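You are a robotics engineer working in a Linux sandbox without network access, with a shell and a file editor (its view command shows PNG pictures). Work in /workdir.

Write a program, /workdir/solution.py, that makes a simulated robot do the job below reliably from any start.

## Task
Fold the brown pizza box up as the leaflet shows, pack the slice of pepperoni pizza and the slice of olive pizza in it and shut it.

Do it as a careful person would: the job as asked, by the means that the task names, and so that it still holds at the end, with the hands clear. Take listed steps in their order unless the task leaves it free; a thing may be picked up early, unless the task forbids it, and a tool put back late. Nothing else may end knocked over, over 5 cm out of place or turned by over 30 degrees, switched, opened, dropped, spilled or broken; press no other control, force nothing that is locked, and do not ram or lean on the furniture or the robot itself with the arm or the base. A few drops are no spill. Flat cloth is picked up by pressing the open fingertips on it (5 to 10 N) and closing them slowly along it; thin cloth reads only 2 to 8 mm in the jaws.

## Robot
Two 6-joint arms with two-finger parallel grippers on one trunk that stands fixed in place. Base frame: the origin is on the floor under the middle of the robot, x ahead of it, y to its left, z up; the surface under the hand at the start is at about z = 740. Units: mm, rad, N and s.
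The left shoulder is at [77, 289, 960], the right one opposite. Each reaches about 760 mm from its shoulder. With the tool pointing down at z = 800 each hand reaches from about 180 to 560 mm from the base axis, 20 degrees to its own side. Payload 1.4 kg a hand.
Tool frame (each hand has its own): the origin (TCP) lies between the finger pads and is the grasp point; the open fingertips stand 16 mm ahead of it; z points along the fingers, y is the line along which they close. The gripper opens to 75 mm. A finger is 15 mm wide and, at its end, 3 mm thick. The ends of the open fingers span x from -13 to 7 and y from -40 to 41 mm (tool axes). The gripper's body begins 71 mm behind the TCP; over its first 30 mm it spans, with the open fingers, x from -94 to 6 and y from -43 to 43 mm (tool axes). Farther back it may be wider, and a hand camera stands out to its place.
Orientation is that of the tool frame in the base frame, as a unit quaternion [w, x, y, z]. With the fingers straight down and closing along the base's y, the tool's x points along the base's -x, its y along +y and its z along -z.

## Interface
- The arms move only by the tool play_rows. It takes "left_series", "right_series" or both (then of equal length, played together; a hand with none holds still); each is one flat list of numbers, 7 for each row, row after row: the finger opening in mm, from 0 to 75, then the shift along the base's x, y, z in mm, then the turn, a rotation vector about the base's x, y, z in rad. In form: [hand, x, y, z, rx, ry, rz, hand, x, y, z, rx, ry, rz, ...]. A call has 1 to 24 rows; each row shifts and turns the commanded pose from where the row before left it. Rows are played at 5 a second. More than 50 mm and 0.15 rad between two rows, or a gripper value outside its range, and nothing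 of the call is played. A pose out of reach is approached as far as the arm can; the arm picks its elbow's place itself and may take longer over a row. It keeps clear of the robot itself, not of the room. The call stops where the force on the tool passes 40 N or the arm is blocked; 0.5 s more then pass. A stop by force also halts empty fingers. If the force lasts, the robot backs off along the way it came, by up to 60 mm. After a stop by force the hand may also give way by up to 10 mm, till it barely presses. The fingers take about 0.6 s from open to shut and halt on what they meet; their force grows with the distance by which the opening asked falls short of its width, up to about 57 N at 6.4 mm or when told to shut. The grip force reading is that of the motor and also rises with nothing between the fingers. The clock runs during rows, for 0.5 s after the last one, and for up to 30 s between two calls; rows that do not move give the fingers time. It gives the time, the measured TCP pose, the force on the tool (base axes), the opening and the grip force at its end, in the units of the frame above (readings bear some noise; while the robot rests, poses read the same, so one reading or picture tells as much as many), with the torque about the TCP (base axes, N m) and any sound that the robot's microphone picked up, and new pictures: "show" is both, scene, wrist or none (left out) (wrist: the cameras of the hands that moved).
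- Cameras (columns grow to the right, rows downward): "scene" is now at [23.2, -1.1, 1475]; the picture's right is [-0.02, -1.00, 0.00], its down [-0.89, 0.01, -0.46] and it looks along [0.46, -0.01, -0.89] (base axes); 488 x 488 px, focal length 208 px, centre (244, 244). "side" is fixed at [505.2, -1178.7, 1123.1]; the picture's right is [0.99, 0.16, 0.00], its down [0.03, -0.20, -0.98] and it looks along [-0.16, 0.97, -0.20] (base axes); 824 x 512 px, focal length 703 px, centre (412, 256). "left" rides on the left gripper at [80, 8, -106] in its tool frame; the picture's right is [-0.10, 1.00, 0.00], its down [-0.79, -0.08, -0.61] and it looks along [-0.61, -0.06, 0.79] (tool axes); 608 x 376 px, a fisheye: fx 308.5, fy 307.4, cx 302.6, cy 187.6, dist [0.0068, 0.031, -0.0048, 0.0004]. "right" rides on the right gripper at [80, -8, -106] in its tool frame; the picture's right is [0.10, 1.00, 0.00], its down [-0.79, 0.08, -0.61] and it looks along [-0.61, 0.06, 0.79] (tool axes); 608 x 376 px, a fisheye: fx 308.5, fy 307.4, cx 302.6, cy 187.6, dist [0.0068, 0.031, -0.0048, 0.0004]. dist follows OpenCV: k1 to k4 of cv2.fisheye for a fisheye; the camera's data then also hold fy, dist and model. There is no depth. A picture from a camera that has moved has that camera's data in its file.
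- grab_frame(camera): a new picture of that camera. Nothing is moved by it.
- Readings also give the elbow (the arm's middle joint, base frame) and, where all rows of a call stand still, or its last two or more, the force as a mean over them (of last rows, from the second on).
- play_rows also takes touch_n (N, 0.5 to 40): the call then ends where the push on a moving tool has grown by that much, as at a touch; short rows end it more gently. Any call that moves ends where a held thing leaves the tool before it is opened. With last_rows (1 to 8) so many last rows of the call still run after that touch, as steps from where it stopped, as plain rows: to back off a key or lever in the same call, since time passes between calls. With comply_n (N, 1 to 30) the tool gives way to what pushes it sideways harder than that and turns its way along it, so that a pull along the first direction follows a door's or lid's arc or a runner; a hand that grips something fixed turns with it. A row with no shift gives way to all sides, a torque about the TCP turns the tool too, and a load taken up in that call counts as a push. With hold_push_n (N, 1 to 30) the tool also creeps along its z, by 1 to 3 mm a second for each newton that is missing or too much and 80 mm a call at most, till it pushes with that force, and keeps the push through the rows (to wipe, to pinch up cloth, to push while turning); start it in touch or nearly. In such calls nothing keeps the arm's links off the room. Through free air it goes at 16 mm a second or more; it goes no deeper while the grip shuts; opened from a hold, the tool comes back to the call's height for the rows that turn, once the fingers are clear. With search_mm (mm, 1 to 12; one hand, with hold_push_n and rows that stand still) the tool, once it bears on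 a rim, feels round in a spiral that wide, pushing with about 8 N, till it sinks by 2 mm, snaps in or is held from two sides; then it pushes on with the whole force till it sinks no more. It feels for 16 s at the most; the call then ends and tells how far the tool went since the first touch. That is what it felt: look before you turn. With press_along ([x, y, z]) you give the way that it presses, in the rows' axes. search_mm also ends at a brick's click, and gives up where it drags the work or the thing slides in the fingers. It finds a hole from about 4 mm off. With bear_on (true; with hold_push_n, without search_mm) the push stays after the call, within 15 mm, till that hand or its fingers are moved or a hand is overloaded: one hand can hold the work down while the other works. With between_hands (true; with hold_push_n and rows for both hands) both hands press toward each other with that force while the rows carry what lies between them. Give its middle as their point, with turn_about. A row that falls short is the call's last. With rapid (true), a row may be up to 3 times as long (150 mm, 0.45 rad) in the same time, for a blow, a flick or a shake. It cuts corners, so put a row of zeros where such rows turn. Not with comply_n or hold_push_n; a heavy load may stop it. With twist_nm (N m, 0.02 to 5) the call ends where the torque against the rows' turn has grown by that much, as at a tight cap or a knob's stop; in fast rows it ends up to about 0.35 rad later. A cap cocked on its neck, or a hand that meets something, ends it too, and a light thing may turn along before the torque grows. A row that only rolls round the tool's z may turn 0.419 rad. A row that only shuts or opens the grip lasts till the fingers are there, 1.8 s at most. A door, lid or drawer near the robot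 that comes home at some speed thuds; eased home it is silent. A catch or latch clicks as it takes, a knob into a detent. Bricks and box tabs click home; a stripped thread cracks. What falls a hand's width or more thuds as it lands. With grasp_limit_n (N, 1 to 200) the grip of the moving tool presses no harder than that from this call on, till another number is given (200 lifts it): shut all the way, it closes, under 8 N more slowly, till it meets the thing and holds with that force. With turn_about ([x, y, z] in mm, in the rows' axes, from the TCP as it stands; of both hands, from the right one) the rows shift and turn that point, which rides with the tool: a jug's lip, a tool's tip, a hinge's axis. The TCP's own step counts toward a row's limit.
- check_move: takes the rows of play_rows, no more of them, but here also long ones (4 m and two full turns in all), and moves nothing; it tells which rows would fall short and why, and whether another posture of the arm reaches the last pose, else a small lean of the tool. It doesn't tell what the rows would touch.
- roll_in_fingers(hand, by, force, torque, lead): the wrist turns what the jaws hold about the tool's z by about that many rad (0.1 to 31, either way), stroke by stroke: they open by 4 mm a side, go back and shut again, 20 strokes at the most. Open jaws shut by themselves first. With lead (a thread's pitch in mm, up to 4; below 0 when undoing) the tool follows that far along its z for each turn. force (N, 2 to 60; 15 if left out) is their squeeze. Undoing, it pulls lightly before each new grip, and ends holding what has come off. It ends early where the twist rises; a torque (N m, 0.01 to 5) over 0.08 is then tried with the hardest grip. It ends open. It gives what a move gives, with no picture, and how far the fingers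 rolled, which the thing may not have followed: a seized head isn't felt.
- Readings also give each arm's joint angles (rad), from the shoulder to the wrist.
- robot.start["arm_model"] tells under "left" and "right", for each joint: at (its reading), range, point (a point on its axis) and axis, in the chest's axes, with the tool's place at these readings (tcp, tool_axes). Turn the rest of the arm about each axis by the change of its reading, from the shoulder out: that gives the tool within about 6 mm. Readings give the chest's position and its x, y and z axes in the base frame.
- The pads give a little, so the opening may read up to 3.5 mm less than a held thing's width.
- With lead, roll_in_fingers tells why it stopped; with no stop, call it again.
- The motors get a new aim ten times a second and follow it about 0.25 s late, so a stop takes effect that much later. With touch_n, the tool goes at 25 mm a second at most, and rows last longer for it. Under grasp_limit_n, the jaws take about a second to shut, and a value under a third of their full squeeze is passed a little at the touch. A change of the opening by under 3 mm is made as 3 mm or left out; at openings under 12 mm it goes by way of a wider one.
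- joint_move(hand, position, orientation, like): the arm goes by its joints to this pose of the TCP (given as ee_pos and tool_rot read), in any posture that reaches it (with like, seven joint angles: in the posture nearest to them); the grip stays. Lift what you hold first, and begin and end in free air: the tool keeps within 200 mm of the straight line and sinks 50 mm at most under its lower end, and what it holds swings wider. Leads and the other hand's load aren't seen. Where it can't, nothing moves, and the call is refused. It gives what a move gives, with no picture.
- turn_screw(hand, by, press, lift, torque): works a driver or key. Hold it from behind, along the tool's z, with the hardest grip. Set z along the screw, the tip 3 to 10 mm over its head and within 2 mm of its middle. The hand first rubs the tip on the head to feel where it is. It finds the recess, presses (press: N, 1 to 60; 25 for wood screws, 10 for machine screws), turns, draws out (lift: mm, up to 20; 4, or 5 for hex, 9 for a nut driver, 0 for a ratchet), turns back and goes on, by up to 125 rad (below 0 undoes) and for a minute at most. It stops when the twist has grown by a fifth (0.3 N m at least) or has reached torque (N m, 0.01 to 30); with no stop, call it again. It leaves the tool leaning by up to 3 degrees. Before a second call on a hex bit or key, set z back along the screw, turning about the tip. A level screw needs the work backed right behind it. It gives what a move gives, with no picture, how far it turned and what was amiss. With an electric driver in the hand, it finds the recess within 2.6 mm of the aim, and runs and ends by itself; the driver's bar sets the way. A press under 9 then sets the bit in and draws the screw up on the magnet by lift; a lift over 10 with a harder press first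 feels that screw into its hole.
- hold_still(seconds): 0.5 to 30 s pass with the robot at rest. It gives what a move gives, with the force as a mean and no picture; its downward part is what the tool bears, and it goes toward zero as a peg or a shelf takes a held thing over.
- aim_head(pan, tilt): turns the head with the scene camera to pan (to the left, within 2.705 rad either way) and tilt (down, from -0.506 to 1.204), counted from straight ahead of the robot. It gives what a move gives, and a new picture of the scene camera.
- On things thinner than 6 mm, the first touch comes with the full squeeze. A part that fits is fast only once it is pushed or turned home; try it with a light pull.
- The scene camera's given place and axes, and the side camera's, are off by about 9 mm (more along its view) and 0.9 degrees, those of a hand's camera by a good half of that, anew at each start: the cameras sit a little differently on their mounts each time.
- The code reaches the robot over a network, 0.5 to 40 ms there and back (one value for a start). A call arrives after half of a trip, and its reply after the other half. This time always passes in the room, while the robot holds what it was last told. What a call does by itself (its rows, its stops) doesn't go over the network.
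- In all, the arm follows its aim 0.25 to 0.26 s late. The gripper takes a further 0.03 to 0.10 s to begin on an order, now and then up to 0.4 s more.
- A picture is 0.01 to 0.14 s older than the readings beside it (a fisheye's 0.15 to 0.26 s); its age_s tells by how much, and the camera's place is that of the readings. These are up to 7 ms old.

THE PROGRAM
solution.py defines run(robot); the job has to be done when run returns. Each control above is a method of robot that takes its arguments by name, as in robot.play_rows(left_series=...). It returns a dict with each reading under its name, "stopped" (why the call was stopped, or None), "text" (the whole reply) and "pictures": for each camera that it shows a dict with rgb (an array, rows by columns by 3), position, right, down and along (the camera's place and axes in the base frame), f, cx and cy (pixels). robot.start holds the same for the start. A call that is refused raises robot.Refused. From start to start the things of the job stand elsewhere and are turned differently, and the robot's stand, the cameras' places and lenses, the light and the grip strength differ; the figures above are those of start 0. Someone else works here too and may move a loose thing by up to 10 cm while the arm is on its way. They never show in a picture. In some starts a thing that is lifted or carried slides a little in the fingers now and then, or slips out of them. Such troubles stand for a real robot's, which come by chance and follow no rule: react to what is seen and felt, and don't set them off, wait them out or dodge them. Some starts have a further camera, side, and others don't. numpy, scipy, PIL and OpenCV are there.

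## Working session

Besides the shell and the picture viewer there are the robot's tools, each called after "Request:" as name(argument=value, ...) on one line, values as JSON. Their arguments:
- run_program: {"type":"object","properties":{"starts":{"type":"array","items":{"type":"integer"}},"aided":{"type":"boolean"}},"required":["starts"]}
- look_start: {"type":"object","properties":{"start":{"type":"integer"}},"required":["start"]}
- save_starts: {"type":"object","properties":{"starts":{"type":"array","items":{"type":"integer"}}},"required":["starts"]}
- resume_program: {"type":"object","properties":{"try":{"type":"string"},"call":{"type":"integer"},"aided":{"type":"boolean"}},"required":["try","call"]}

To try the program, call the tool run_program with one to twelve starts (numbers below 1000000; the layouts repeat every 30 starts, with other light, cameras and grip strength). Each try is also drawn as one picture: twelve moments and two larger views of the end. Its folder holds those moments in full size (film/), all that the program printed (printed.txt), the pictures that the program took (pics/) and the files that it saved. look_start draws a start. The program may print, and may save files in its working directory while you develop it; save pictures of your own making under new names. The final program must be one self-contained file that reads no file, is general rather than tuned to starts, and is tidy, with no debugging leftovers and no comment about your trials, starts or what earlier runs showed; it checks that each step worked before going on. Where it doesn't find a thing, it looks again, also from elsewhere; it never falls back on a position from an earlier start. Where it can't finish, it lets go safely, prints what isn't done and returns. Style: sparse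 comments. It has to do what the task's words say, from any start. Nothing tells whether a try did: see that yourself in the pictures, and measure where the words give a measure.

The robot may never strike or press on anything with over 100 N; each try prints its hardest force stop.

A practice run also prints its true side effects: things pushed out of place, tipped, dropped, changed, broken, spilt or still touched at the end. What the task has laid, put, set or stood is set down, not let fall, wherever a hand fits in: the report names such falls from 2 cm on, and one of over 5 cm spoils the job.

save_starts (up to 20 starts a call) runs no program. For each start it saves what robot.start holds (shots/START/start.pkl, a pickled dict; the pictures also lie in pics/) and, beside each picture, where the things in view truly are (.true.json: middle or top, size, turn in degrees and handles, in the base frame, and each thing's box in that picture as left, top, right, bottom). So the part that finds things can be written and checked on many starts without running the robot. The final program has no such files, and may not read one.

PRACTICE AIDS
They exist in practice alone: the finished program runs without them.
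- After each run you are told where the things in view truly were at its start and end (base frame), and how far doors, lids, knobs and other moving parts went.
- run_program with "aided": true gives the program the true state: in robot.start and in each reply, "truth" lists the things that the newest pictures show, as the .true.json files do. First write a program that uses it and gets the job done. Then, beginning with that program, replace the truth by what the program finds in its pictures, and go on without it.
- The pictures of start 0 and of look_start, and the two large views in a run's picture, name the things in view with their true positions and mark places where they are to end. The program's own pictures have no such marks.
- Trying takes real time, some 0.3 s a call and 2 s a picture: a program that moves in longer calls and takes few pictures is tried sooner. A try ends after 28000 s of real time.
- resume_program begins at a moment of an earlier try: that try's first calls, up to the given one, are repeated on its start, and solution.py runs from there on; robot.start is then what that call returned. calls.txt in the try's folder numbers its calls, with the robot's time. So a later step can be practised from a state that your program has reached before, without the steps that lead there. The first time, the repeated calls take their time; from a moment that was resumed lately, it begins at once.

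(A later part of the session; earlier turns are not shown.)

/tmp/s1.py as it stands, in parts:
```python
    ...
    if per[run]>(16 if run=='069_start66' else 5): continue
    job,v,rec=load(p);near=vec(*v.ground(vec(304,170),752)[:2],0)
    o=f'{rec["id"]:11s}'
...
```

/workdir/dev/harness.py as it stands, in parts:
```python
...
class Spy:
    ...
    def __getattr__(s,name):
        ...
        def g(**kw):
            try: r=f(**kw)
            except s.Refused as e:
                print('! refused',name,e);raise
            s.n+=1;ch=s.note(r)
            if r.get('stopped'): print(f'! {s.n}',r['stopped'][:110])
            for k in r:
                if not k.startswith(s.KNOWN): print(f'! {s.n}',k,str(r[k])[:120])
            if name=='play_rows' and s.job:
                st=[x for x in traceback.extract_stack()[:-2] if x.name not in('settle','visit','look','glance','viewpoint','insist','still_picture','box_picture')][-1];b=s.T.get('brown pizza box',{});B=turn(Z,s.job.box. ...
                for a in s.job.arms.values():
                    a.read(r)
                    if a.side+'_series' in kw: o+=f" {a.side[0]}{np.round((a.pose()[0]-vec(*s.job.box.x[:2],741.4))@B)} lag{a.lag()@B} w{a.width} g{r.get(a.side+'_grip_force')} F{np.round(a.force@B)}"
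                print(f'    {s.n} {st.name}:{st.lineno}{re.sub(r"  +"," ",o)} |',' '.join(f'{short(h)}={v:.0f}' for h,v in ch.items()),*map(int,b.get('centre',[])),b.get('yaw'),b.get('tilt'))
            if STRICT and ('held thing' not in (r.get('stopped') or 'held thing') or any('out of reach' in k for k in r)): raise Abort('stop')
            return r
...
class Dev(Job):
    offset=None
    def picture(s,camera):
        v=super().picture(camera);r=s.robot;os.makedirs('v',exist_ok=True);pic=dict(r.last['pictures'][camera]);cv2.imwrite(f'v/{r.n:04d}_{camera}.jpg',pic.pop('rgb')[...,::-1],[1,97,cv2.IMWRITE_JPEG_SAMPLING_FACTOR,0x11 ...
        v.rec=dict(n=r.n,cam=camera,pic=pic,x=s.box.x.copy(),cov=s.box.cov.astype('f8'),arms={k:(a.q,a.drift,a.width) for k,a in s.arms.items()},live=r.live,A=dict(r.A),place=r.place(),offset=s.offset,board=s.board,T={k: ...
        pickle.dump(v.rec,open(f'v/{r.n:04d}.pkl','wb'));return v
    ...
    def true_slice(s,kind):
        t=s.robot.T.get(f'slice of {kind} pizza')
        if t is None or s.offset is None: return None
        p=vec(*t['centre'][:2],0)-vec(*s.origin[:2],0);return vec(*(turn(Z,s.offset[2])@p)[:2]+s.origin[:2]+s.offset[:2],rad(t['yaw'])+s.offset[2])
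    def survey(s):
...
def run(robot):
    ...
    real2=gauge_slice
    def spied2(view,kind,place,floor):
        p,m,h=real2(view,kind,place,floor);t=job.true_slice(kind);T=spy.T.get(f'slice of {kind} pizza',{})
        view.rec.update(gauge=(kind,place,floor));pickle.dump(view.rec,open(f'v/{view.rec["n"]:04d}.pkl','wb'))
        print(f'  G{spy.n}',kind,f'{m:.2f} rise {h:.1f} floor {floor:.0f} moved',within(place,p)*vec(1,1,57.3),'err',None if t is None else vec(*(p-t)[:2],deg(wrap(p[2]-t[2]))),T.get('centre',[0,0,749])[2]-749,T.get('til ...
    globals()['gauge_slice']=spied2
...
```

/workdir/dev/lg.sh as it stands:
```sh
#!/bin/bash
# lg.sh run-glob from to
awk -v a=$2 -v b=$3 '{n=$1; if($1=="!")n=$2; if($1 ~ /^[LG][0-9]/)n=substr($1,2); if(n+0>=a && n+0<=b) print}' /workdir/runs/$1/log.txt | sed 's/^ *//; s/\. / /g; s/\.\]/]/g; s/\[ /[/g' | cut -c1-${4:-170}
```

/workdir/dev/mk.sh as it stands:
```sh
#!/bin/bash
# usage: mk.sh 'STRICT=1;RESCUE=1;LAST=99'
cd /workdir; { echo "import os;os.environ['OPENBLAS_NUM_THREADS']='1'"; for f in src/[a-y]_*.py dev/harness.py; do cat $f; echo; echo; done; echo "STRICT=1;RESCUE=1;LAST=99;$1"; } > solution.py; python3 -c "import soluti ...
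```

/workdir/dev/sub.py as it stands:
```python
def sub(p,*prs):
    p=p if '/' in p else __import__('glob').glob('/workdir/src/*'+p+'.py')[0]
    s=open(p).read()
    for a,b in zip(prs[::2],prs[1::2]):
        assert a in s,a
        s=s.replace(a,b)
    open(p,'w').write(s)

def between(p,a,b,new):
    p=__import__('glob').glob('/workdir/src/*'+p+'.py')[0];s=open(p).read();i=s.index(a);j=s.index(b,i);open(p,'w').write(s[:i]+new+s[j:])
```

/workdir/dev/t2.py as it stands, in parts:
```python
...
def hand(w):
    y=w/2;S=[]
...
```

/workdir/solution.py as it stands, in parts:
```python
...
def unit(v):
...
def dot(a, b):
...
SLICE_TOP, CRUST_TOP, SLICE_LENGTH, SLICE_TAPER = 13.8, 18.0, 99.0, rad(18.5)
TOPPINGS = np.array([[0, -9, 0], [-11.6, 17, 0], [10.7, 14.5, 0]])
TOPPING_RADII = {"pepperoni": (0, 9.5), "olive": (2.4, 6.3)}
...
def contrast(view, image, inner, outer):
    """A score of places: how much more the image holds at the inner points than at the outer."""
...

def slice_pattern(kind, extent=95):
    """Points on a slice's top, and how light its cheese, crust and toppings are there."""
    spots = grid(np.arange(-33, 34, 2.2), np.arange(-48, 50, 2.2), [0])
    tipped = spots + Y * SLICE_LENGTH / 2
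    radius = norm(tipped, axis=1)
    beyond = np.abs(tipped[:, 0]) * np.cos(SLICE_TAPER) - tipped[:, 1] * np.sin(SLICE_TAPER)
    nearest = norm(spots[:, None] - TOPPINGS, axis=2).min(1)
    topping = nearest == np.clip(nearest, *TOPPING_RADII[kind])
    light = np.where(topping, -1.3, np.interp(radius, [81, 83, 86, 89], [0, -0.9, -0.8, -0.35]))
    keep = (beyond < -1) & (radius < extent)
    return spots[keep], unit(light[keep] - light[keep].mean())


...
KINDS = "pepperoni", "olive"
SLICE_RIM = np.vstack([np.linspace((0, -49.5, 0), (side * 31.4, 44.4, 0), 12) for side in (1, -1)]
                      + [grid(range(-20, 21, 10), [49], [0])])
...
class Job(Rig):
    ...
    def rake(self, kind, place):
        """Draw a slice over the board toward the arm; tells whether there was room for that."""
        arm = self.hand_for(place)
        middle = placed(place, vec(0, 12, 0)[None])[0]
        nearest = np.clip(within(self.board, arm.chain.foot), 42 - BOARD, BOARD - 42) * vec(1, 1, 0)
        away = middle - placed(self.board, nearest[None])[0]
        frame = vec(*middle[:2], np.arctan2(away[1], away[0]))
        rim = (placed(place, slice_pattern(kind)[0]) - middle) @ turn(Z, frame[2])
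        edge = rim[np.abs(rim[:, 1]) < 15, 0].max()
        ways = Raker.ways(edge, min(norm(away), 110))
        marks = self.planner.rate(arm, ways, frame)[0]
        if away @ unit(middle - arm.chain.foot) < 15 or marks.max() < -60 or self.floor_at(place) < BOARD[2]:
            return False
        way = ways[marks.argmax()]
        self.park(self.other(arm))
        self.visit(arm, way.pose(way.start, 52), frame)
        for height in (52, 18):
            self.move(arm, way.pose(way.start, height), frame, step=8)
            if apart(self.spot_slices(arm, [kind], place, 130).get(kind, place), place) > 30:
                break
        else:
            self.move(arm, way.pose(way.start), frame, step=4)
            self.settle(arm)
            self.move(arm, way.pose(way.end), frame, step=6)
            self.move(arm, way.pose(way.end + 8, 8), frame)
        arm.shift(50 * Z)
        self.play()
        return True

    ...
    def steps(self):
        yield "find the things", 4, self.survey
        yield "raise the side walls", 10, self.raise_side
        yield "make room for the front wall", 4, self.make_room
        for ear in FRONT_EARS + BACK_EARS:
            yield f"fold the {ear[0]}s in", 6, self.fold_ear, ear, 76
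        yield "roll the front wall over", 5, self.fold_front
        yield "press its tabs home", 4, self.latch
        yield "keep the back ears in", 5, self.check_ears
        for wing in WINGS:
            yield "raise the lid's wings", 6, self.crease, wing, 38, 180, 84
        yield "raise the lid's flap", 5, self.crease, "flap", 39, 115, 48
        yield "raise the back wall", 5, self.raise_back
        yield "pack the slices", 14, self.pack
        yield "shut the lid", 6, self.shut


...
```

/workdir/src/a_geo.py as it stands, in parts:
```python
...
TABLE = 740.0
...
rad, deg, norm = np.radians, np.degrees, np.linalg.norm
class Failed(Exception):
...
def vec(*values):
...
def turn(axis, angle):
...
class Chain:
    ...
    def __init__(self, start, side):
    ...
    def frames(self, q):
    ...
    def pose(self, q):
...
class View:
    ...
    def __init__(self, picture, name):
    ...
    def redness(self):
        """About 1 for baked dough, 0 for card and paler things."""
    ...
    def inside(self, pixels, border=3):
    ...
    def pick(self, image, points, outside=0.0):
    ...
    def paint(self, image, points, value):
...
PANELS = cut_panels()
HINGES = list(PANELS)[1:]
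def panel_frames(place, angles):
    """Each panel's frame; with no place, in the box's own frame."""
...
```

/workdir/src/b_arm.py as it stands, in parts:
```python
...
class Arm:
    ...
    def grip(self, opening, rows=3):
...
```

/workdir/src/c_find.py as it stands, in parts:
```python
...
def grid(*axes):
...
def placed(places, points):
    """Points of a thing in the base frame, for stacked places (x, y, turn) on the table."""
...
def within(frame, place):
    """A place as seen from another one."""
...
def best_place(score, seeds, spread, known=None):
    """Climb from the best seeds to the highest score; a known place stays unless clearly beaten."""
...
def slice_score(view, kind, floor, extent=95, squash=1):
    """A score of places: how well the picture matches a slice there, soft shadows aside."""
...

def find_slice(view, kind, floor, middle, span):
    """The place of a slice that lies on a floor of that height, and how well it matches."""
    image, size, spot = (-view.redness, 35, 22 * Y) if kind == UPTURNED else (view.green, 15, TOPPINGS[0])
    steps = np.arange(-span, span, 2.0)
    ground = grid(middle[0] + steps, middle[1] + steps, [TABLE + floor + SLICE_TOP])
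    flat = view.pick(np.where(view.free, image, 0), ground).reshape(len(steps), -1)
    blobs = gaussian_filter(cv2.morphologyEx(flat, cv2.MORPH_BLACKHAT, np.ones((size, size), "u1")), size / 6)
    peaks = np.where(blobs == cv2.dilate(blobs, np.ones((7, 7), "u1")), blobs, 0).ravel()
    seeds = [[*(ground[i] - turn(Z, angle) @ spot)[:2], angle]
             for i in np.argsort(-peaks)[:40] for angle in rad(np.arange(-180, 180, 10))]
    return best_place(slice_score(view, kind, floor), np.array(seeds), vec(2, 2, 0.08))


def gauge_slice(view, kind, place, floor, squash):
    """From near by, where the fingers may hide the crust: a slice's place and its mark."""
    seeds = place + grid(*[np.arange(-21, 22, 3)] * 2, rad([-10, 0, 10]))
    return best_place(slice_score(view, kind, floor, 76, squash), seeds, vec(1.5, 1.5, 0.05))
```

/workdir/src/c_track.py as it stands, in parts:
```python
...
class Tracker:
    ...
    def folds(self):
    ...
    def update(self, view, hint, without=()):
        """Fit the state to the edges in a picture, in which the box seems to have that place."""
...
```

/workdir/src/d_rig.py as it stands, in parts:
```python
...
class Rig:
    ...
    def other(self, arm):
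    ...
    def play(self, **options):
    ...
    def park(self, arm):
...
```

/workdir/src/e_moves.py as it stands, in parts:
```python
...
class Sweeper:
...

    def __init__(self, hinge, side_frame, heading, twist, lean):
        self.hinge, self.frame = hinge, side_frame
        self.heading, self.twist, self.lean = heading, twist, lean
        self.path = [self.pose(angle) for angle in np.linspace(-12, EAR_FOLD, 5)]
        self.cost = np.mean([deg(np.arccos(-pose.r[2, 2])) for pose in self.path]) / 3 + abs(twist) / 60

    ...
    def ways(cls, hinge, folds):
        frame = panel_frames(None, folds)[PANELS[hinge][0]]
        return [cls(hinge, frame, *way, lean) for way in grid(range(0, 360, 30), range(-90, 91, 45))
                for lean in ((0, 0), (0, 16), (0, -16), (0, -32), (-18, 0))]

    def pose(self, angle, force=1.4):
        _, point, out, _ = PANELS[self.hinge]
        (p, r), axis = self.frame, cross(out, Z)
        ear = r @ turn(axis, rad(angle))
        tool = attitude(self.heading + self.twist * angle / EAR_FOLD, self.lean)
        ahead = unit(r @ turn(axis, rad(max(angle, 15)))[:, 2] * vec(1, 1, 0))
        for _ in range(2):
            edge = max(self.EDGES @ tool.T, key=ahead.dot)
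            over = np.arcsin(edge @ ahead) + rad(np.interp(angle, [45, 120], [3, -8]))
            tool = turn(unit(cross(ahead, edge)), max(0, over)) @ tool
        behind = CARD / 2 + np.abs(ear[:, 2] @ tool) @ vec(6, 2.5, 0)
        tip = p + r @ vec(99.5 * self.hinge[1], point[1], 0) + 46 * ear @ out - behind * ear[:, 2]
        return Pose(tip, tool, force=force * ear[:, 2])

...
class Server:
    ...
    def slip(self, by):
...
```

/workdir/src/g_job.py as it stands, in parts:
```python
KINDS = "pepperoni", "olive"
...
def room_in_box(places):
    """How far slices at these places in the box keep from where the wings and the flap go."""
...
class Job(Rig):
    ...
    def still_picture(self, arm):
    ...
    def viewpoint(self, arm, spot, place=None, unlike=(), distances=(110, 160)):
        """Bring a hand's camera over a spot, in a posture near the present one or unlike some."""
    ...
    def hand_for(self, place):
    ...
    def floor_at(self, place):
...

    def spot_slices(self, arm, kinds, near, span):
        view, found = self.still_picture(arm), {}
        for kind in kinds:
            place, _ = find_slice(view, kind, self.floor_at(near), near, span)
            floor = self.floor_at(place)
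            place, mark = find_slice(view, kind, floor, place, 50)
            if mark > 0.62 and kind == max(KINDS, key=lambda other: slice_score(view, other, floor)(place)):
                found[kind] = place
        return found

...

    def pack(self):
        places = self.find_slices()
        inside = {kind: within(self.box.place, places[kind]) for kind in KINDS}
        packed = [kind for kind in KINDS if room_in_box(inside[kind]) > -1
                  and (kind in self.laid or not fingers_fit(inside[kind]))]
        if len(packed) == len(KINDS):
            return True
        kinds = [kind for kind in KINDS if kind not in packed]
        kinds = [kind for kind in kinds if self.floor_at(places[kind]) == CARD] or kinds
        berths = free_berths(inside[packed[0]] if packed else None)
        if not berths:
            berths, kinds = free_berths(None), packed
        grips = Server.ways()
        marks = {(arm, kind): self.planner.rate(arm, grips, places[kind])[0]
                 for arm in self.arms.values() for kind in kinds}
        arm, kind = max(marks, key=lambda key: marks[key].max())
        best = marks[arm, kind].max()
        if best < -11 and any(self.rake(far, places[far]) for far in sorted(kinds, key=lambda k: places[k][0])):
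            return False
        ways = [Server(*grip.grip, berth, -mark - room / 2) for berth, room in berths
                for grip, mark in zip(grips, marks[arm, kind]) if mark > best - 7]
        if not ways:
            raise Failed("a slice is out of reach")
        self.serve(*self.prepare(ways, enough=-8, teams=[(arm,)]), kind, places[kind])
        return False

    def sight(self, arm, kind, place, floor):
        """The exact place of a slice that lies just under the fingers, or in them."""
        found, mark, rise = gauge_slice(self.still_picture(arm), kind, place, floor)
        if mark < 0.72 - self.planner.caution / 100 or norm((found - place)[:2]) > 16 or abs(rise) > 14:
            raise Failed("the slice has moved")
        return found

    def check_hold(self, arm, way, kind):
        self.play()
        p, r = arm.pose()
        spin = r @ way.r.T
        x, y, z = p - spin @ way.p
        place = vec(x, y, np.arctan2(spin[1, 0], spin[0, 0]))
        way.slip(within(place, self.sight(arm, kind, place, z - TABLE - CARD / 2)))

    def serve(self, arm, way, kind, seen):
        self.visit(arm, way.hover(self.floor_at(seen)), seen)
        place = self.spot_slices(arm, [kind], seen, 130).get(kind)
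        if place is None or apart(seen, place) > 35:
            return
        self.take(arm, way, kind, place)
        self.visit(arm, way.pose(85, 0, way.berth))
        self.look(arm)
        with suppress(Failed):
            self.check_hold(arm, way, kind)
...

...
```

View /workdir/dev/o.png

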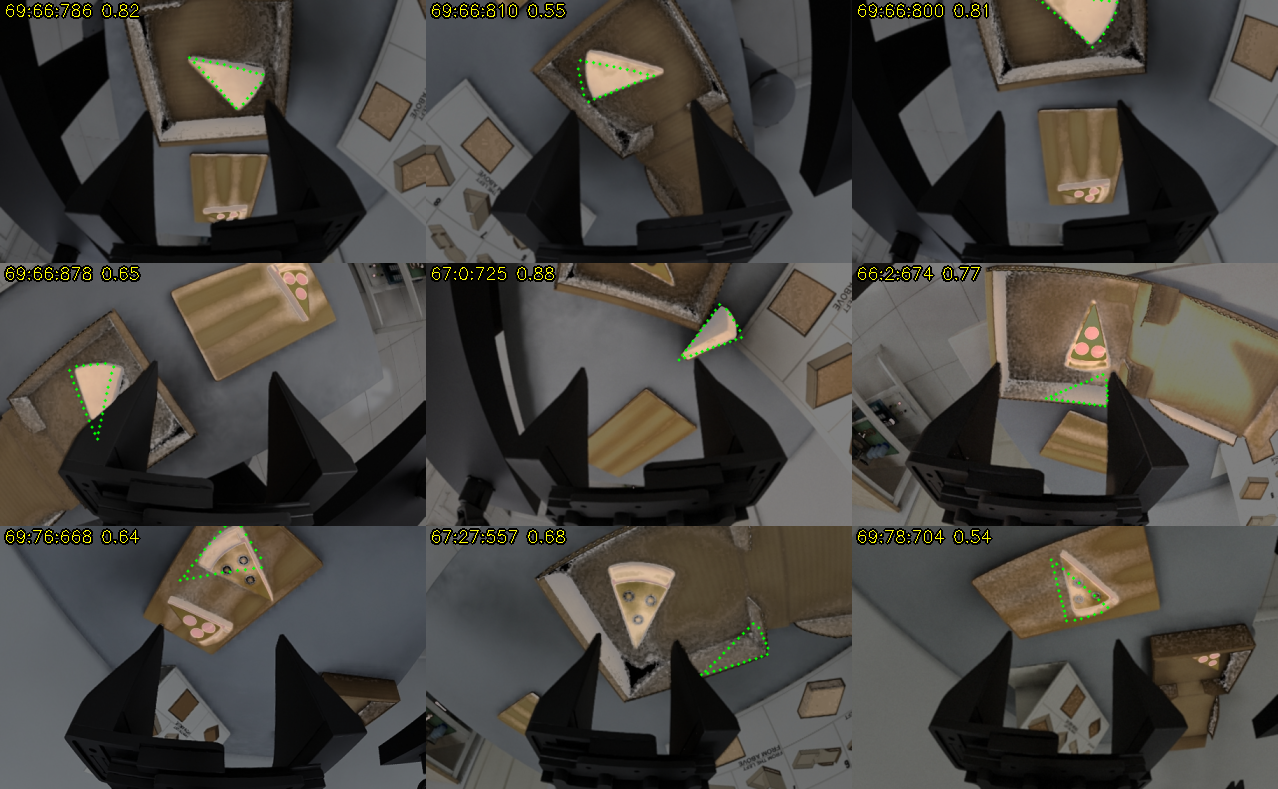

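```bash
cd /workdir && export OMP_NUM_THREADS=1; python3 - <<'EOF'
import sys;sys.path.insert(0,'dev')
from sub import *
between('find','def find_slice','def gauge_slice','''def find_slice(view, kind, floor, middle, span):
    """The place of a slice that lies on a floor of that height, and how well it matches."""
    score, steps = slice_score(view, kind, floor), np.arange(-span, span, 2.0)
    if kind == UPTURNED:
        seeds = grid(middle[0] + steps[::6], middle[1] + steps[::6], rad(np.arange(-180, 180, 20)))
        red = view.pick(view.redness, placed(seeds, TOPPINGS + Z * (floor + SLICE_TOP))).sum(1)
        return best_place(score, seeds[np.argsort(-red)[:1500]], vec(5, 5, 0.12))
    ground = grid(middle[0] + steps, middle[1] + steps, [TABLE + floor + SLICE_TOP])
    flat = view.pick(np.where(view.free, view.green, 0), ground).reshape(len(steps), -1)
    dark = gaussian_filter(cv2.morphologyEx(flat, cv2.MORPH_BLACKHAT, np.ones((15, 15), "u1")), 2.5)
    peaks = np.where(dark == cv2.dilate(dark, np.ones((7, 7), "u1")), dark, 0).ravel()
    seeds = [[*(ground[i] - turn(Z, angle) @ TOPPINGS[0])[:2], angle]
             for i in np.argsort(-peaks)[:40] for angle in rad(np.arange(-180, 180, 10))]
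    return best_place(score, np.array(seeds), vec(2, 2, 0.08))


''')
between('job','    def spot_slices','    def pack(self)','''    def slice_picture(self, arm):
        """A hand's picture, without the red that the box's walls have in the shade."""
        view = self.still_picture(arm)
        for name, (p, r) in list(self.box.frames().items())[1:]:
            view.paint(view.redness, p + PANELS[name][3] @ r.T, 0)
        return view

    def spot_slices(self, arm, kinds, near, span):
        view, found = self.slice_picture(arm), {}
        for kind in kinds:
            place, _ = find_slice(view, kind, self.floor_at(near), near, span)
            floor = self.floor_at(place)
            place, mark = find_slice(view, kind, floor, place, 50)
            rivals = [slice_score(view, other, floor)(place) for other in KINDS if other != kind]
            if mark > max(0.8 if kind == UPTURNED else 0.64, *rivals):
                found[kind] = place
        return found

    def find_slices(self):
        """Look for the slices on the board, in the box, and on the table round them."""
        ends = [self.board + turn(Z, self.board[2]) @ (far * Y) for far in (70, -70)]
        between = [self.board + (self.box.place - self.board) * share for share in (0.35, 0.65)]
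        likely = [self.board, self.box.place][::-1 if self.laid else 1]
        found, tried = {}, []
        for again, spot in enumerate([*likely, *ends, *between] * 2):
            arm = self.hand_for(spot)
            self.park(self.other(arm))
            with suppress(OutOfReach):
                self.viewpoint(arm, 20 * Z, spot, tried * (again > 5), (140, 190))
                kinds = [*KINDS, UPTURNED] if again > 5 or UPTURNED in self.laid else KINDS
                found.update(self.spot_slices(arm, [kind for kind in kinds if kind not in found], spot, 200))
                tried.append(arm.q)
            if len(found) >= len(KINDS):
                break
        return dict(list(found.items())[:len(KINDS)])

''')
sub('job','''        inside = {kind: within(self.box.place, places[kind]) for kind in KINDS}
        packed = [kind for kind in KINDS if room_in_box(inside[kind]) > -1''','''        inside = {kind: within(self.box.place, place) for kind, place in places.items()}
        packed = [kind for kind in places if room_in_box(inside[kind]) > -1''',
'''        kinds = [kind for kind in KINDS if kind not in packed]
''','''        kinds = [kind for kind in places if kind not in packed]
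        if not kinds:
            raise Failed("a slice isn't in sight")
''')
between('job','    def sight(','    def serve(','''    def sight(self, arm, kind, place, floor):
        """The exact place of a slice that lies just under the fingers, or squashed between them."""
        view = self.still_picture(arm) if arm.load else self.slice_picture(arm)
        found, mark = gauge_slice(view, kind, place, floor, 0.88 if arm.load else 0.99)
        if mark < 0.69 - self.planner.caution / 100 or norm((found - place)[:2]) > 18:
            raise Failed("the slice has moved")
        return found

    def check_hold(self, arm, way, kind):
        """Note how far the slice has slid in the fingers, unless the camera sees it edge on."""
        self.play()
        if way.grip[1] < 20:
            p, r = arm.pose()
            spin = r @ way.r.T
            x, y, z = p - spin @ way.p
            place = vec(x, y, np.arctan2(spin[1, 0], spin[0, 0]))
            way.slip(within(place, self.sight(arm, kind, place, z - TABLE)))

''')
sub('dev/harness.py','def spied2(view,kind,place,floor):\n        p,m,h=real2(view,kind,place,floor)','def spied2(view,kind,place,floor,sq):\n        p,m=real2(view,kind,place,floor,sq)','rise {h:.1f} floor','sq{sq} floor',';return p,m,h',';return p,m',
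"        t=s.robot.T.get(f'slice of {kind} pizza')\n","        t=s.robot.T.get(f'slice of {kind} pizza')\n        if kind==UPTURNED: t=next((dict(t,yaw=t['yaw']+180) for k,t in s.robot.T.items() if 'slice' in k and t['tilt']>150),None)\n",
"    def picture(s,camera):","    def play(s,**k):\n        while FINE and traceback.extract_stack()[-2].name==FINE and any(len(a.rows)>2 for a in s.arms.values()):\n            rest={a:a.rows[2:] for a in s.arms.values()}\n            for a in rest: del a.rows[2:]\n            super().play(**k)\n            for a in rest: a.rows=rest[a]\n        super().play(**k)\n    def picture(s,camera):",
"if x.name not in('settle',","if x.name not in('play','slice_picture','settle',","traceback.extract_stack()[:-2] if","traceback.extract_stack()[:-1] if")
sub('dev/mk.sh','LAST=99;$1','LAST=99;FINE=0;$1')
EOF
sed -i 's/job,v,rec=load(p);near=/job,v,rec=load(p);v=job.slice_picture(job.arms[rec["cam"]]);near=/; s/if run==.069_start66.: print/if 0: print/' /tmp/s1.py
(python3 /tmp/s1.py 0 > /tmp/s1a.txt & python3 /tmp/s1.py 1 > /tmp/s1b.txt; wait); cat /tmp/s1a.txt /tmp/s1b.txt | sed 's/np.float64//g'; dev/mk.sh 'STRICT=0;RESCUE=0;LAST=5;FINE="fold_ear"'; cat dev/dry.py | head -60
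```

```text
pepperoni true [((0.59), '69:66:815'), ((0.7), '66:2:666'), ((0.72), '67:5:675'), ((0.75), '67:27:598'), ((0.79), '69:60:781')] false [((0.58), '66:2:690'), ((0.56), '69:60:914'), ((0.56), '66:2:686'), ((0.55), '67:16:632'), ((0.55), '67:0:725')]
olive true [((0.45), '67:0:707'), ((0.46), '69:60:914'), ((0.56), '67:16:623'), ((0.68), '69:78:759'), ((0.7), '69:78:800')] false [((0.64), '67:16:646'), ((0.64), '67:16:682'), ((0.6), '67:6:739'), ((0.6), '69:78:681'), ((0.59), '69:78:700')]
upturned true [((0.72), '69:66:815'), ((0.77), '69:66:883'), ((0.8), '69:66:864'), ((0.81), '69:66:840')] false [((0.89), '67:0:725'), ((0.82), '69:66:824'), ((0.78), '66:8:630'), ((0.78), '67:0:707'), ((0.75), '69:78:700')]
pepperoni true [((0.61), '66:8:591'), ((0.7), '69:66:869'), ((0.78), '67:16:637'), ((0.8), '69:66:878'), ((0.83), '66:8:605')] false [((0.83), '67:0:675'), ((0.79), '67:6:655'), ((0.68), '69:78:690'), ((0.66), '67:6:679'), ((0.58), '66:26:582')]
olive true [((0.39), '67:0:720'), ((0.75), '67:6:655'), ((0.75), '67:6:679'), ((0.75), '69:78:690'), ((0.78), '66:8:605')] false [((0.66), '67:16:627'), ((0.65), '67:16:670'), ((0.62), '66:8:634'), ((0.59), '67:6:708'), ((0.58), '69:66:820')]
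upturned true [((0.68), '69:66:850'), ((0.72), '69:66:869'), ((0.77), '69:66:829'), ((0.8), '69:66:810'), ((0.81), '69:66:800')] false [((0.77), '69:66:878'), ((0.76), '67:5:645'), ((0.72), '66:8:605'), ((0.72), '66:8:669'), ((0.72), '67:6:655')]
"""Kinematic dry run: vision replaced by expectations."""
import sys,os,pickle;sys.path.insert(0,'/workdir');os.makedirs('/tmp/dry',exist_ok=True);os.chdir('/tmp/dry');open('log.txt','w')
import solution as S,numpy as np,traceback,time
W=pickle.load(open('/workdir/dev/worlds2.pkl','rb'))
class Mock:
    class Refused(Exception): pass
    n=rows=0
    def reply(s,cam=None):
        r={'stopped':None,'text':'','clock':1.0,'pictures':{},'heard':'click'};s.n+=1
        for n,a in s.job.arms.items(): r.update({n+'_joint angles':np.insert(a.q_plan,2,0),n+'_width':max(a.opening,s.w),n+'_force':[0,0,0],n+'_grip_force':0})
        if cam: r['pictures'][cam]=s.start['pictures'][cam]
        return r
    def play_rows(s,**k): s.rows+=max(len(v)//7 for n,v in k.items() if 'series' in n);return s.reply()
    def grab_frame(s,camera): return s.reply(camera)
for k in map(int,sys.argv[1:]):
    w=W[k];m=Mock();m.w=2;m.start=pickle.load(open(f'/workdir/shots/{k}/start.pkl','rb'));j=m.job=S.Job(m);t0=time.time()
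    S.Tracker.update=S.Tracker.calibrate=S.Tracker.see_fingertips=S.Job.track=lambda *a,**k:1
    S.Tracker.recognise=lambda t,v,st:([t.expect(h,*a) for h,a in st[0].items()],st[0])[1]
    S.find_box=lambda *a:(w['box'].copy(),1);S.find_board=lambda *a:(w['board'],1);S.find_leaflet=lambda *a:(w['leaflet'],1);S.find_table_edge=lambda *a:w['edges'][0]
    j.spot_slices=lambda arm,kinds,*a:{k:w['slices'][S.KINDS.index(k)].copy() for k in kinds};j.sight=lambda arm,kind,place,floor:place
    def rk(kind,place,rake=j.rake):
        ok=rake(kind,place);p=w['slices'][S.KINDS.index(kind)];nc.append('rake' if ok else 'norake')
        if ok:
            near=np.clip(S.within(w['board'],j.hand_for(p).chain.foot),42-S.BOARD,S.BOARD-42)*(1,1,0);d=S.placed(w['board'],near[None])[0]-S.placed(p,12*S.Y[None])[0]
            p[:2]+=(S.unit(d)*min(110,S.norm(d)))[:2]
        return ok
    def sv(arm,way,*a,serve=j.serve): nc.append(arm.side[0]+'%d/%d/%d'%way.grip);serve(arm,way,*a)
    j.serve=sv
    def ly(arm,way,place,lay=j.lay):
        i=int(np.argmin([S.apart(p,arm.load[1]) for p in w['slices']]));lay(arm,way,place);w['slices'][i]=place
    j.rake,j.lay=rk,ly;w['slices']=list(w['slices'])
    nc=[]
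    def cr(arm,way,path,car=j.carry):
        nc.append(i);car(arm,way,path)
        for n,p in enumerate(w['slices']):
            q=S.within(path[0],p)
            if i==14 and np.abs(q[:2]).max()<80: w['slices'][n]=path[-1]+S.turn(S.Z,path[-1][2])@q
    j.carry=cr
    def lg(*a): raise
    j.report=lg
    try:
        for i,st in enumerate(j.steps()):
            if i==14: pickle.dump([{k:v for k,v in vars(o).items() if not callable(v) and k not in('robot','arms','left','right','box','chain','planner')} for o in(j,j.left,j.right,j.box)],open(f'p{k}.pkl','wb')) if not os.environ.get('PACK') else [vars(o).update(d) for o,d in zip((j,j.left,j.right,j.box),pickle.load(open(f'p{k}.pkl','rb')))]
            if i<14 and os.environ.get('PACK'): continue
            m.w=43 if 'pack' in st[0] else 1;j.achieve(*st)
        print(k,'ok',m.n,m.rows,nc,round(time.time()-t0),flush=True)
    except S.Failed as e: print(k,'step',i,e,[f'{x.name}:{x.lineno}' for x in traceback.extract_tb(e.__traceback__)][-5:],flush=True)
```

```bash
cd /workdir && export OMP_NUM_THREADS=1; python3 - <<'EOF'
import sys;sys.path.insert(0,'dev')
from sub import *
between('find','def slice_pattern','def find_slice','''def slice_spots(extent, margin):
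    """Points on a slice's top, how far they are from its tip, and how far beyond its outline."""
    spots = grid(np.arange(-44, 45, 2.2), np.arange(-61.2, 62, 2.2), [SLICE_TOP])
    across, along = np.abs(spots[:, 0]), spots[:, 1] + SLICE_LENGTH / 2
    radius = np.hypot(across, along)
    beyond = np.maximum(across * np.cos(SLICE_TAPER) - along * np.sin(SLICE_TAPER), radius - extent)
    return (values[beyond < margin] for values in (spots, radius, beyond))


def slice_score(view, kind, floor, extent=96, squash=1):
    """A score of places: how well the picture matches a slice there, soft shadows aside."""
    if kind == UPTURNED:
        spots, _, beyond = slice_spots(SLICE_LENGTH, 11)
        spots = spots * vec(squash, 1, 0.7) + floor * Z
        return contrast(view, 2.4 * view.redness, spots[beyond < 0], spots[beyond > 3])
    spots, radius, _ = slice_spots(extent, -1)
    nearest = norm((spots[:, None] - TOPPINGS)[..., :2], axis=2).min(1)
    light = np.where(nearest == np.clip(nearest, *TOPPING_RADII[kind]), -1.3,
                     np.interp(radius, [81, 83, 86, 89], [0, -0.9, -0.8, -0.35]))
    u, v, _ = spots.T / 50
    shades = np.linalg.qr(np.transpose([u ** i * v ** j for i in range(4) for j in range(4 - i)]))[0]
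    pattern = unit(light - light @ shades @ shades.T)

    def score(places):
        seen = view.pick(view.green, placed(places, spots * vec(squash, 1, 1) + floor * Z))
        seen = seen - seen @ shades @ shades.T
        return seen @ pattern / np.sqrt(dot(seen, seen) + 0.01 * len(spots))

    return score


''')
sub('job','slice_pattern(kind)[0]','SLICE_RIM','max(0.8 if kind == UPTURNED else 0.64, *rivals)','max(0.64, *rivals)','edge = rim[np.abs(rim[:, 1]) < 15, 0].max()','edge = rim[np.abs(rim[:, 1]) < 16, 0].max() - 2')
EOF
(python3 /tmp/s1.py 0 > /tmp/s1a.txt & python3 /tmp/s1.py 1 > /tmp/s1b.txt; wait); cat /tmp/s1a.txt /tmp/s1b.txt | sed 's/np.float64//g' | grep upt; dev/mk.sh 'STRICT=0;RESCUE=0;LAST=5;FINE="fold_ear"'; sed -i 's/yield f"fold the {ear\[0\]}s in", 6/yield f"fold the {ear[0]}s in", 1/' solution.py
```

```text
upturned true [(np.float32(0.6), '69:66:796'), (np.float32(0.74), '69:66:815'), (np.float32(0.77), '69:66:883'), (np.float32(0.88), '69:66:840'), (np.float32(0.89), '69:66:864')] false [(np.float32(1.1), '67:0:725'), (np.float32(0.92), '67:0:707'), (np.float32(0.88), '69:66:824'), (np.float32(0.83), '67:16:623'), (np.float32(0.79), '66:26:618')]
upturned true [(np.float32(0.59), '69:66:850'), (np.float32(0.74), '69:66:869'), (np.float32(0.78), '69:66:829'), (np.float32(0.87), '69:66:810'), (np.float32(0.88), '69:66:800')] false [(np.float32(0.82), '69:66:878'), (np.float32(0.75), '67:5:645'), (np.float32(0.7), '66:8:669'), (np.float32(0.7), '67:4:710'), (np.float32(0.69), '69:78:690')]
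```

Request:
resume_program(try="069_start75", call=234, aided=true)

```text
start 75: the program ran to its end; ended at 700 s after 49 calls; force stops 0; side effects: none; picture: runs/070_start75/film.png
truly, at the start (base frame, mm): brown pizza box middle [370.0, 255.0, 741.0], turned 7.0 degrees; slice of pepperoni pizza middle [356.0, -62.0, 761.0], turned -170.0 degrees; brown pizza box inside top [370.0, 257.0, 743.0], turned 7.0 degrees; slice of olive pizza middle [456.0, -24.0, 761.0], turned 12.0 degrees; brown pizza box back wall middle [356.0, 370.0, 741.0], turned to -0.0 degrees (shut 90.0, open 0.0); brown pizza box left back ear middle [246.0, 356.0, 741.0], turned to 0.0 degrees (shut 90.0, open 0.0); brown pizza box left side middle [261.0, 241.0, 741.0], turned to 0.0 degrees (shut 90.0, open 0.0); brown pizza box lid middle [342.0, 480.0, 741.0], turned to 0.0 degrees (shut 90.0, open 0.0); brown pizza box left lid wing middle [242.0, 470.0, 741.0], turned to 0.0 degrees (shut 90.0, open 0.0); brown pizza box right back ear middle [465.0, 383.0, 741.0], turned to 0.0 degrees (shut 90.0, open 0.0); brown pizza box right side middle [480.0, 269.0, 741.0], turned to 0.0 degrees (shut 90.0, open 0.0); brown pizza box front wall middle [385.0, 140.0, 741.0], turned to -0.0 degrees (shut 90.0, open 0.0); brown pizza box left front ear middle [275.0, 125.0, 741.0], turned to -0.0 degrees (shut 90.0, open 0.0); brown pizza box right lid wing middle [442.0, 495.0, 741.0], turned to 0.0 degrees (shut 90.0, open 0.0); brown pizza box wall top middle [388.0, 113.0, 741.0], turned to -0.0 degrees (shut 90.0, open 0.0); brown pizza box lid flap middle [329.0, 585.0, 741.0], turned to 0.0 degrees (shut 90.0, open 0.0)
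truly, at the end (base frame, mm): brown pizza box middle [363.0, 265.0, 742.0], turned 7.0 degrees; slice of pepperoni pizza middle [356.0, -62.0, 761.0], turned -170.0 degrees; brown pizza box inside top [362.0, 267.0, 743.0], turned 7.0 degrees; slice of olive pizza middle [456.0, -24.0, 761.0], turned 12.0 degrees; brown pizza box left lid wing middle [233.0, 480.0, 742.0], turned to 0.0 degrees (shut 90.0, open 0.0); brown pizza box left back ear middle [253.0, 367.0, 763.0], turned to 0.0 degrees (shut 90.0, open 0.0); brown pizza box lid middle [334.0, 489.0, 742.0], turned to -0.0 degrees (shut 90.0, open 0.0); brown pizza box lid flap middle [320.0, 594.0, 742.0], turned to 0.0 degrees (shut 90.0, open 0.0); brown pizza box back wall middle [348.0, 380.0, 742.0], turned to 0.0 degrees (shut 90.0, open 0.0); brown pizza box right back ear middle [439.0, 391.0, 765.0], turned to -0.0 degrees (shut 90.0, open 0.0); brown pizza box right lid wing middle [433.0, 505.0, 742.0], turned to 0.1 degrees (shut 90.0, open 0.0); brown pizza box left side middle [267.0, 253.0, 764.0], turned to 66.2 degrees (shut 90.0, open 0.0); brown pizza box right side middle [453.0, 277.0, 765.0], turned to 77.8 degrees (shut 90.0, open 0.0); brown pizza box left front ear middle [296.0, 143.0, 770.0], turned to 32.7 degrees (shut 90.0, open 0.0); brown pizza box right front ear middle [436.0, 186.0, 771.0], turned to 90.7 degrees (shut 90.0, open 0.0); brown pizza box front wall middle [377.0, 150.0, 742.0], turned to 0.0 degrees (shut 90.0, open 0.0)
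truly, parts that move: brown pizza box back wall turns from 90 (shut) to 0 (open) degrees: -0 at the start, -0.7 to -0 on the way, 0 at the end; brown pizza box left back ear turns from 90 (shut) to 0 (open) degrees: 0 at the start, 0 to 0 on the way, 0 at the end; brown pizza box left side turns from 90 (shut) to 0 (open) degrees: 0 at the start, 0 to 128.7 on the way, 66.2 at the end; brown pizza box lid turns from 90 (shut) to 0 (open) degrees: 0 at the start, 0 to 0.1 on the way, -0 at the end; brown pizza box left lid wing turns from 90 (shut) to 0 (open) degrees: 0 at the start, 0 to 0 on the way, 0 at the end; brown pizza box right back ear turns from 90 (shut) to 0 (open) degrees: 0 at the start, -9.1 to 0 on the way, -0 at the end; brown pizza box right side turns from 90 (shut) to 0 (open) degrees: 0 at the start, 0 to 139.5 on the way, 77.8 at the end; brown pizza box front wall turns from 90 (shut) to 0 (open) degrees: -0 at the start, -0 to 0.5 on the way, 0 at the end
```

```bash
cd /workdir && dev/lg.sh 070_start75 250 285 170 | grep -v "park\|route" | cut -c1-140; grep plan runs/070_start75/log.txt; ls runs/070_start75/film; grep "  L\|plan\|STEP" runs/069_start75/log.txt | sed -n '1,22p' | cut -c1-160
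```

```text
250 carry:1957 l[145 30 15] lag[4.9 1.9 1.5] w2.3 g32.9 F[-3 0 1] |  363 265 742 7.0 0
251 carry:1957 l[145 30 15] lag[4.9 1.9 1.5] w2.3 g33.1 F[-2 -0 1] |  363 265 742 7.0 0
252 carry:1963 l[87 -34 83] lag[0.6 1.4 -5.2] w45.2 g0.2 F[0 0 -1] | s+=78 363 265 742 7.0 0
L253 l ok0.71 e[-1.2 -1.2  0.6] 
254 hold_down:2061 l[-3 37 63] lag[1.7 1.5 -0.5] w0.0 g38.7 F[2 -1 -1] |  363 265 742 7.0 0
255 clench:1167 l[-3 38 62] lag[1.2 0.7 -0.4] w0.0 g38.1 F[2 -0 -1] |  363 265 742 7.0 0
256 hold_down:2067 l[-7 41 2] lag[6.6 -0.6 0.4] w0.0 g39.1 F[1 0 26] |  363 265 741 7.0 0
257 fold_ear:2076 r[-124 -138 85] lag[5.6 4.1 7.4] w74.5 g0.1 F[0 0 1] |  363 265 741 7.0 0
258 fold_ear:2077 r[-123 -135 87] lag[3.9 0.9 5.4] w74.5 g0.0 F[0 0 1] |  363 265 741 7.0 0
L259 r ok0.44 e[-3.8 -1.3  0.8] s-=70+3 fe-=-0-1 
260 clench:1167 r[-123 -134 73] lag[1.8 1.9 5.4] w0.0 g41.7 F[0 -0 1] |  363 265 741 7.0 0
261 fold_ear:2082 r[-116 -137 5] lag[5.1 4.5 3.3] w0.0 g42.0 F[-1 -0 1] |  363 265 741 7.0 0
262 fold_ear:2082 r[-109 -129 9] lag[-2 -2.8 -1.6] w0.0 g41.3 F[-1 -1 1] |  363 265 741 7.0 0
263 fold_ear:2082 r[-110 -134 6] lag[0.2 2.7 2.1] w0.0 g41.3 F[-0 1 1] |  363 265 741 7.0 0
264 fold_ear:2082 r[-109 -136 6] lag[0.3 2.3 2.1] w0.0 g41.5 F[1 0 1] |  363 265 741 7.0 0
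265 fold_ear:2086 r[-95 -132 14] lag[17.2 88.4 2.6] w0.0 g41.1 F[-2 0 1] | fe-=7 363 265 741 7.0 0
266 fold_ear:2086 r[-77 -132 19] lag[-0.5 87.6 -2.1] w0.0 g41.3 F[-1 -1 0] | s-=78 fe-=19 363 265 741 7.0 0
267 fold_ear:2086 r[-63 -127 22] lag[-14.2 83.3 -5.6] w0.0 g41.3 F[-2 -1 2] | fe-=39 363 265 741 7.0 0
268 fold_ear:2086 r[-40 -108 36] lag[-37.1 63.7 -19.1] w0.0 g42.0 F[-1 -2 1] | s-=73 fe-=74 363 265 741 7.0 0
269 fold_ear:2086 r[-33 -90 38] lag[-44.6 46.3 -21.7] w0.0 g42.0 F[-3 -1 0] | s-=71 fe-=42 363 265 741 7.0 0
270 fold_ear:2086 r[-48 -74 30] lag[-29.6 30.4 -13.8] w0.0 g41.8 F[-2 -1 -0] |  363 265 741 7.0 0
271 fold_ear:2086 r[-58 -59 28] lag[-19.9 15.4 -11.1] w0.0 g41.4 F[-2 -3 1] |  363 265 741 7.0 0
272 fold_ear:2086 r[-73 -49 20] lag[-4.4 4.9 -3.3] w0.0 g41.9 F[-2 -2 1] |  363 265 741 7.0 0
273 fold_ear:2086 r[-87 -43 16] lag[9.2 -1.1 0.6] w0.0 g42.2 F[0 -1 1] | s-=66 363 265 741 7.0 0
274 fold_ear:2086 r[-87 -44 16] lag[9.3 -0 1 ] w0.0 g41.6 F[-1 -1 0] |  363 265 741 7.0 0
275 fold_ear:2089 r[-66 -53 17] lag[17.7 -49.4 8.4] w0.0 g41.2 F[2 1 -1] |  363 265 741 7.0 0
276 fold_ear:2089 r[-47 -87 23] lag[-1.3 -15.2 2.5] w0.0 g41.4 F[2 2 0] |  363 265 741 7.0 0
277 fold_ear:2089 r[-54 -108 20] lag[5.7 5 5.7] w0.0 g41.9 F[1 1 0] | fe-=33 363 265 741 7.0 0
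279 inspect:1850 r[-89 -125 120] lag[0.8 -6.9 0.4] w74.9 g0.1 F[-1 -2 1] |  363 265 742 7.0 0
280 inspect:1851 r[-89 -131 120] lag[0.9 -1 0.7] w74.9 g0.1 F[-1 -2 -0] |  363 265 742 7.0 0
L281 r ok0.67 e[-1.3  0.2  0.2] s-=66-0 fe-=33+0 
  plan [356.3 269.7   8.9] r:Sweeperhea90.0,twi0.0,lea[  0 -32],cos13.0 l:Pressercos3.0 11s
00_0s.png
01_26s.png
02_53s.png
03_88s.png
04_121s.png
05_186s.png
06_247s.png
07_312s.png
08_394s.png
09_521s.png
10_610s.png
11_700s.png
STEP 0 call 0 0s cpu0 find the things
STEP 1 call 50 106s cpu11 raise the side walls
  plan [365.1 260.9   8.2] l:Creaserpit0.0,hea-90.0,cos0.0 0s
  L54 l ok0.87 e[-0.1  0.   0. ] 
  L61 l ok0.77 e[-0.1 -1.4  0. ] s+=8-4 
  L68 l ok0.68 e[-0.1 -1.6 -0. ] s+=20-3 
  L74 l ok0.80 e[ 0.4 -1.6 -0.1] s+=29-2 
  L82 l ok0.79 e[ 0.4 -1.5 -0.1] s+=34-2 
  L87 l ok0.82 e[-0.6 -1.  -0. ] s+=45-2 
  L96 l ok0.82 e[-0.5 -1.7 -0.2] s+=69-3 
  L104 l ok0.77 e[-1.1 -2.2 -0.1] s+=74-2 
  L112 l ok0.77 e[-1.1 -1.7 -0. ] s+=78-3 
  L117 l ok0.83 e[-0.8 -1.8  0.3] 
  L128 l ok0.81 e[ 0.4 -0.8  0.2] 
  plan [388.7 265.1  17.3] l:Creaserpit0.0,hea270.0,cos0.0 1s
  L132 l ok0.78 e[-0.4 -1.3  0.1] 
  L140 l ok0.64 e[-2.5 -1.2  0.2] s-=14+6 
  L146 l ok0.69 e[-2.7 -1.4  0.2] s-=24+3 
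  L152 l ok0.69 e[-2.8 -0.1 -0.1] s-=33+2 
  L159 l ok0.73 e[-2.  -1.   0.2] s-=51+0 
  L167 l ok0.72 e[-2.9 -1.3  0.5] s-=63+1 
  L175 l ok0.74 e[-2.7 -1.7  0.3] s-=67+1 
```

```bash
cd /workdir && export OMP_NUM_THREADS=1; python3 - <<'EOF'
import sys;sys.path.insert(0,'dev')
from sub import *
sub('moves','''    def __init__(self, hinge, side_frame, heading, twist, lean):
        self.hinge, self.frame = hinge, side_frame
''','''    def __init__(self, hinge, side_frame, reach, heading, twist, lean):
        self.hinge, self.frame, self.reach = hinge, side_frame, reach
''','''        frame = panel_frames(None, folds)[PANELS[hinge][0]]
        return [cls(hinge, frame, *way, lean) for way''','''        """An ear that is bent already resists less, so the soft wrist swings wider."""
        frame = panel_frames(None, folds)[PANELS[hinge][0]]
        reach = 41 if folds[HINGES.index(hinge)] < 0.2 else 36
        return [cls(hinge, frame, reach, *way, lean) for way''',
'''        tip = p + r @ vec(99.5 * self.hinge[1], point[1], 0) + 46 * ear @ out - behind * ear[:, 2]
''','''        reach = np.interp(angle, [15, 55], [46, self.reach])
        tip = p + r @ vec(99.5 * self.hinge[1], point[1], 0) + reach * ear @ out - behind * ear[:, 2]
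''')
EOF
dev/mk.sh 'STRICT=0;RESCUE=0;LAST=99'
```

```text
(no output)
```

Request:
resume_program(try="069_start75", call=234, aided=true)

```text
start 75: the program ran to its end; ended at 968 s after 184 calls; force stops 0; side effects: none; picture: runs/071_start75/film.png
truly, at the start (base frame, mm): brown pizza box middle [370.0, 255.0, 741.0], turned 7.0 degrees; slice of pepperoni pizza middle [356.0, -62.0, 761.0], turned -170.0 degrees; brown pizza box inside top [370.0, 257.0, 743.0], turned 7.0 degrees; slice of olive pizza middle [456.0, -24.0, 761.0], turned 12.0 degrees; brown pizza box back wall middle [356.0, 370.0, 741.0], turned to -0.0 degrees (shut 90.0, open 0.0); brown pizza box left back ear middle [246.0, 356.0, 741.0], turned to 0.0 degrees (shut 90.0, open 0.0); brown pizza box left side middle [261.0, 241.0, 741.0], turned to 0.0 degrees (shut 90.0, open 0.0); brown pizza box lid middle [342.0, 480.0, 741.0], turned to 0.0 degrees (shut 90.0, open 0.0); brown pizza box left lid wing middle [242.0, 470.0, 741.0], turned to 0.0 degrees (shut 90.0, open 0.0); brown pizza box right back ear middle [465.0, 383.0, 741.0], turned to 0.0 degrees (shut 90.0, open 0.0); brown pizza box right side middle [480.0, 269.0, 741.0], turned to 0.0 degrees (shut 90.0, open 0.0); brown pizza box front wall middle [385.0, 140.0, 741.0], turned to -0.0 degrees (shut 90.0, open 0.0); brown pizza box left front ear middle [275.0, 125.0, 741.0], turned to -0.0 degrees (shut 90.0, open 0.0); brown pizza box right lid wing middle [442.0, 495.0, 741.0], turned to 0.0 degrees (shut 90.0, open 0.0); brown pizza box wall top middle [388.0, 113.0, 741.0], turned to -0.0 degrees (shut 90.0, open 0.0); brown pizza box lid flap middle [329.0, 585.0, 741.0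], turned to 0.0 degrees (shut 90.0, open 0.0)
truly, at the end (base frame, mm): brown pizza box middle [353.0, 321.0, 742.0], turned -8.0 degrees; slice of pepperoni pizza middle [356.0, -62.0, 761.0], turned -170.0 degrees; brown pizza box inside top [354.0, 323.0, 743.0], turned -8.0 degrees; slice of olive pizza middle [456.0, -24.0, 761.0], turned 12.0 degrees; brown pizza box left back ear middle [297.0, 418.0, 773.0], turned to 90.3 degrees (shut 90.0, open 0.0); brown pizza box left lid wing middle [285.0, 562.0, 742.0], turned to 0.0 degrees (shut 90.0, open 0.0); brown pizza box left side middle [260.0, 334.0, 764.0], turned to 71.1 degrees (shut 90.0, open 0.0); brown pizza box back wall middle [369.0, 436.0, 741.0], turned to -0.0 degrees (shut 90.0, open 0.0); brown pizza box lid middle [384.0, 545.0, 741.0], turned to 0.0 degrees (shut 90.0, open 0.0); brown pizza box right back ear middle [430.0, 400.0, 771.0], turned to 89.3 degrees (shut 90.0, open 0.0); brown pizza box left front ear middle [275.0, 243.0, 774.0], turned to 90.6 degrees (shut 90.0, open 0.0); brown pizza box lid flap middle [399.0, 650.0, 742.0], turned to 0.0 degrees (shut 90.0, open 0.0); brown pizza box inner wall middle [336.0, 196.0, 810.0], turned to 1.5 degrees (shut 90.0, open 0.0); brown pizza box right side middle [444.0, 308.0, 765.0], turned to 77.9 degrees (shut 90.0, open 0.0); brown pizza box right lid wing middle [485.0, 534.0, 742.0], turned to 0.1 degrees (shut 90.0, open 0.0); brown pizza box wall top middle [337.0, 200.0, 783.0], turned to 27.4 degrees (shut 90.0, open 0.0)
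truly, parts that move: brown pizza box back wall turns from 90 (shut) to 0 (open) degrees: -0 at the start, -1.7 to 0.3 on the way, -0 at the end; brown pizza box left back ear turns from 90 (shut) to 0 (open) degrees: 0 at the start, 0 to 172 on the way, 90.3 at the end; brown pizza box left side turns from 90 (shut) to 0 (open) degrees: 0 at the start, 0 to 91.2 on the way, 71.1 at the end; brown pizza box lid turns from 90 (shut) to 0 (open) degrees: 0 at the start, 0 to 0 on the way, 0 at the end; brown pizza box left lid wing turns from 90 (shut) to 0 (open) degrees: 0 at the start, 0 to 0 on the way, 0 at the end; brown pizza box right back ear turns from 90 (shut) to 0 (open) degrees: 0 at the start, 0 to 172 on the way, 89.3 at the end; brown pizza box right side turns from 90 (shut) to 0 (open) degrees: 0 at the start, 0 to 90.8 on the way, 77.9 at the end; brown pizza box front wall turns from 90 (shut) to 0 (open) degrees: -0 at the start, -0 to 91.9 on the way, 52.3 at the end
```

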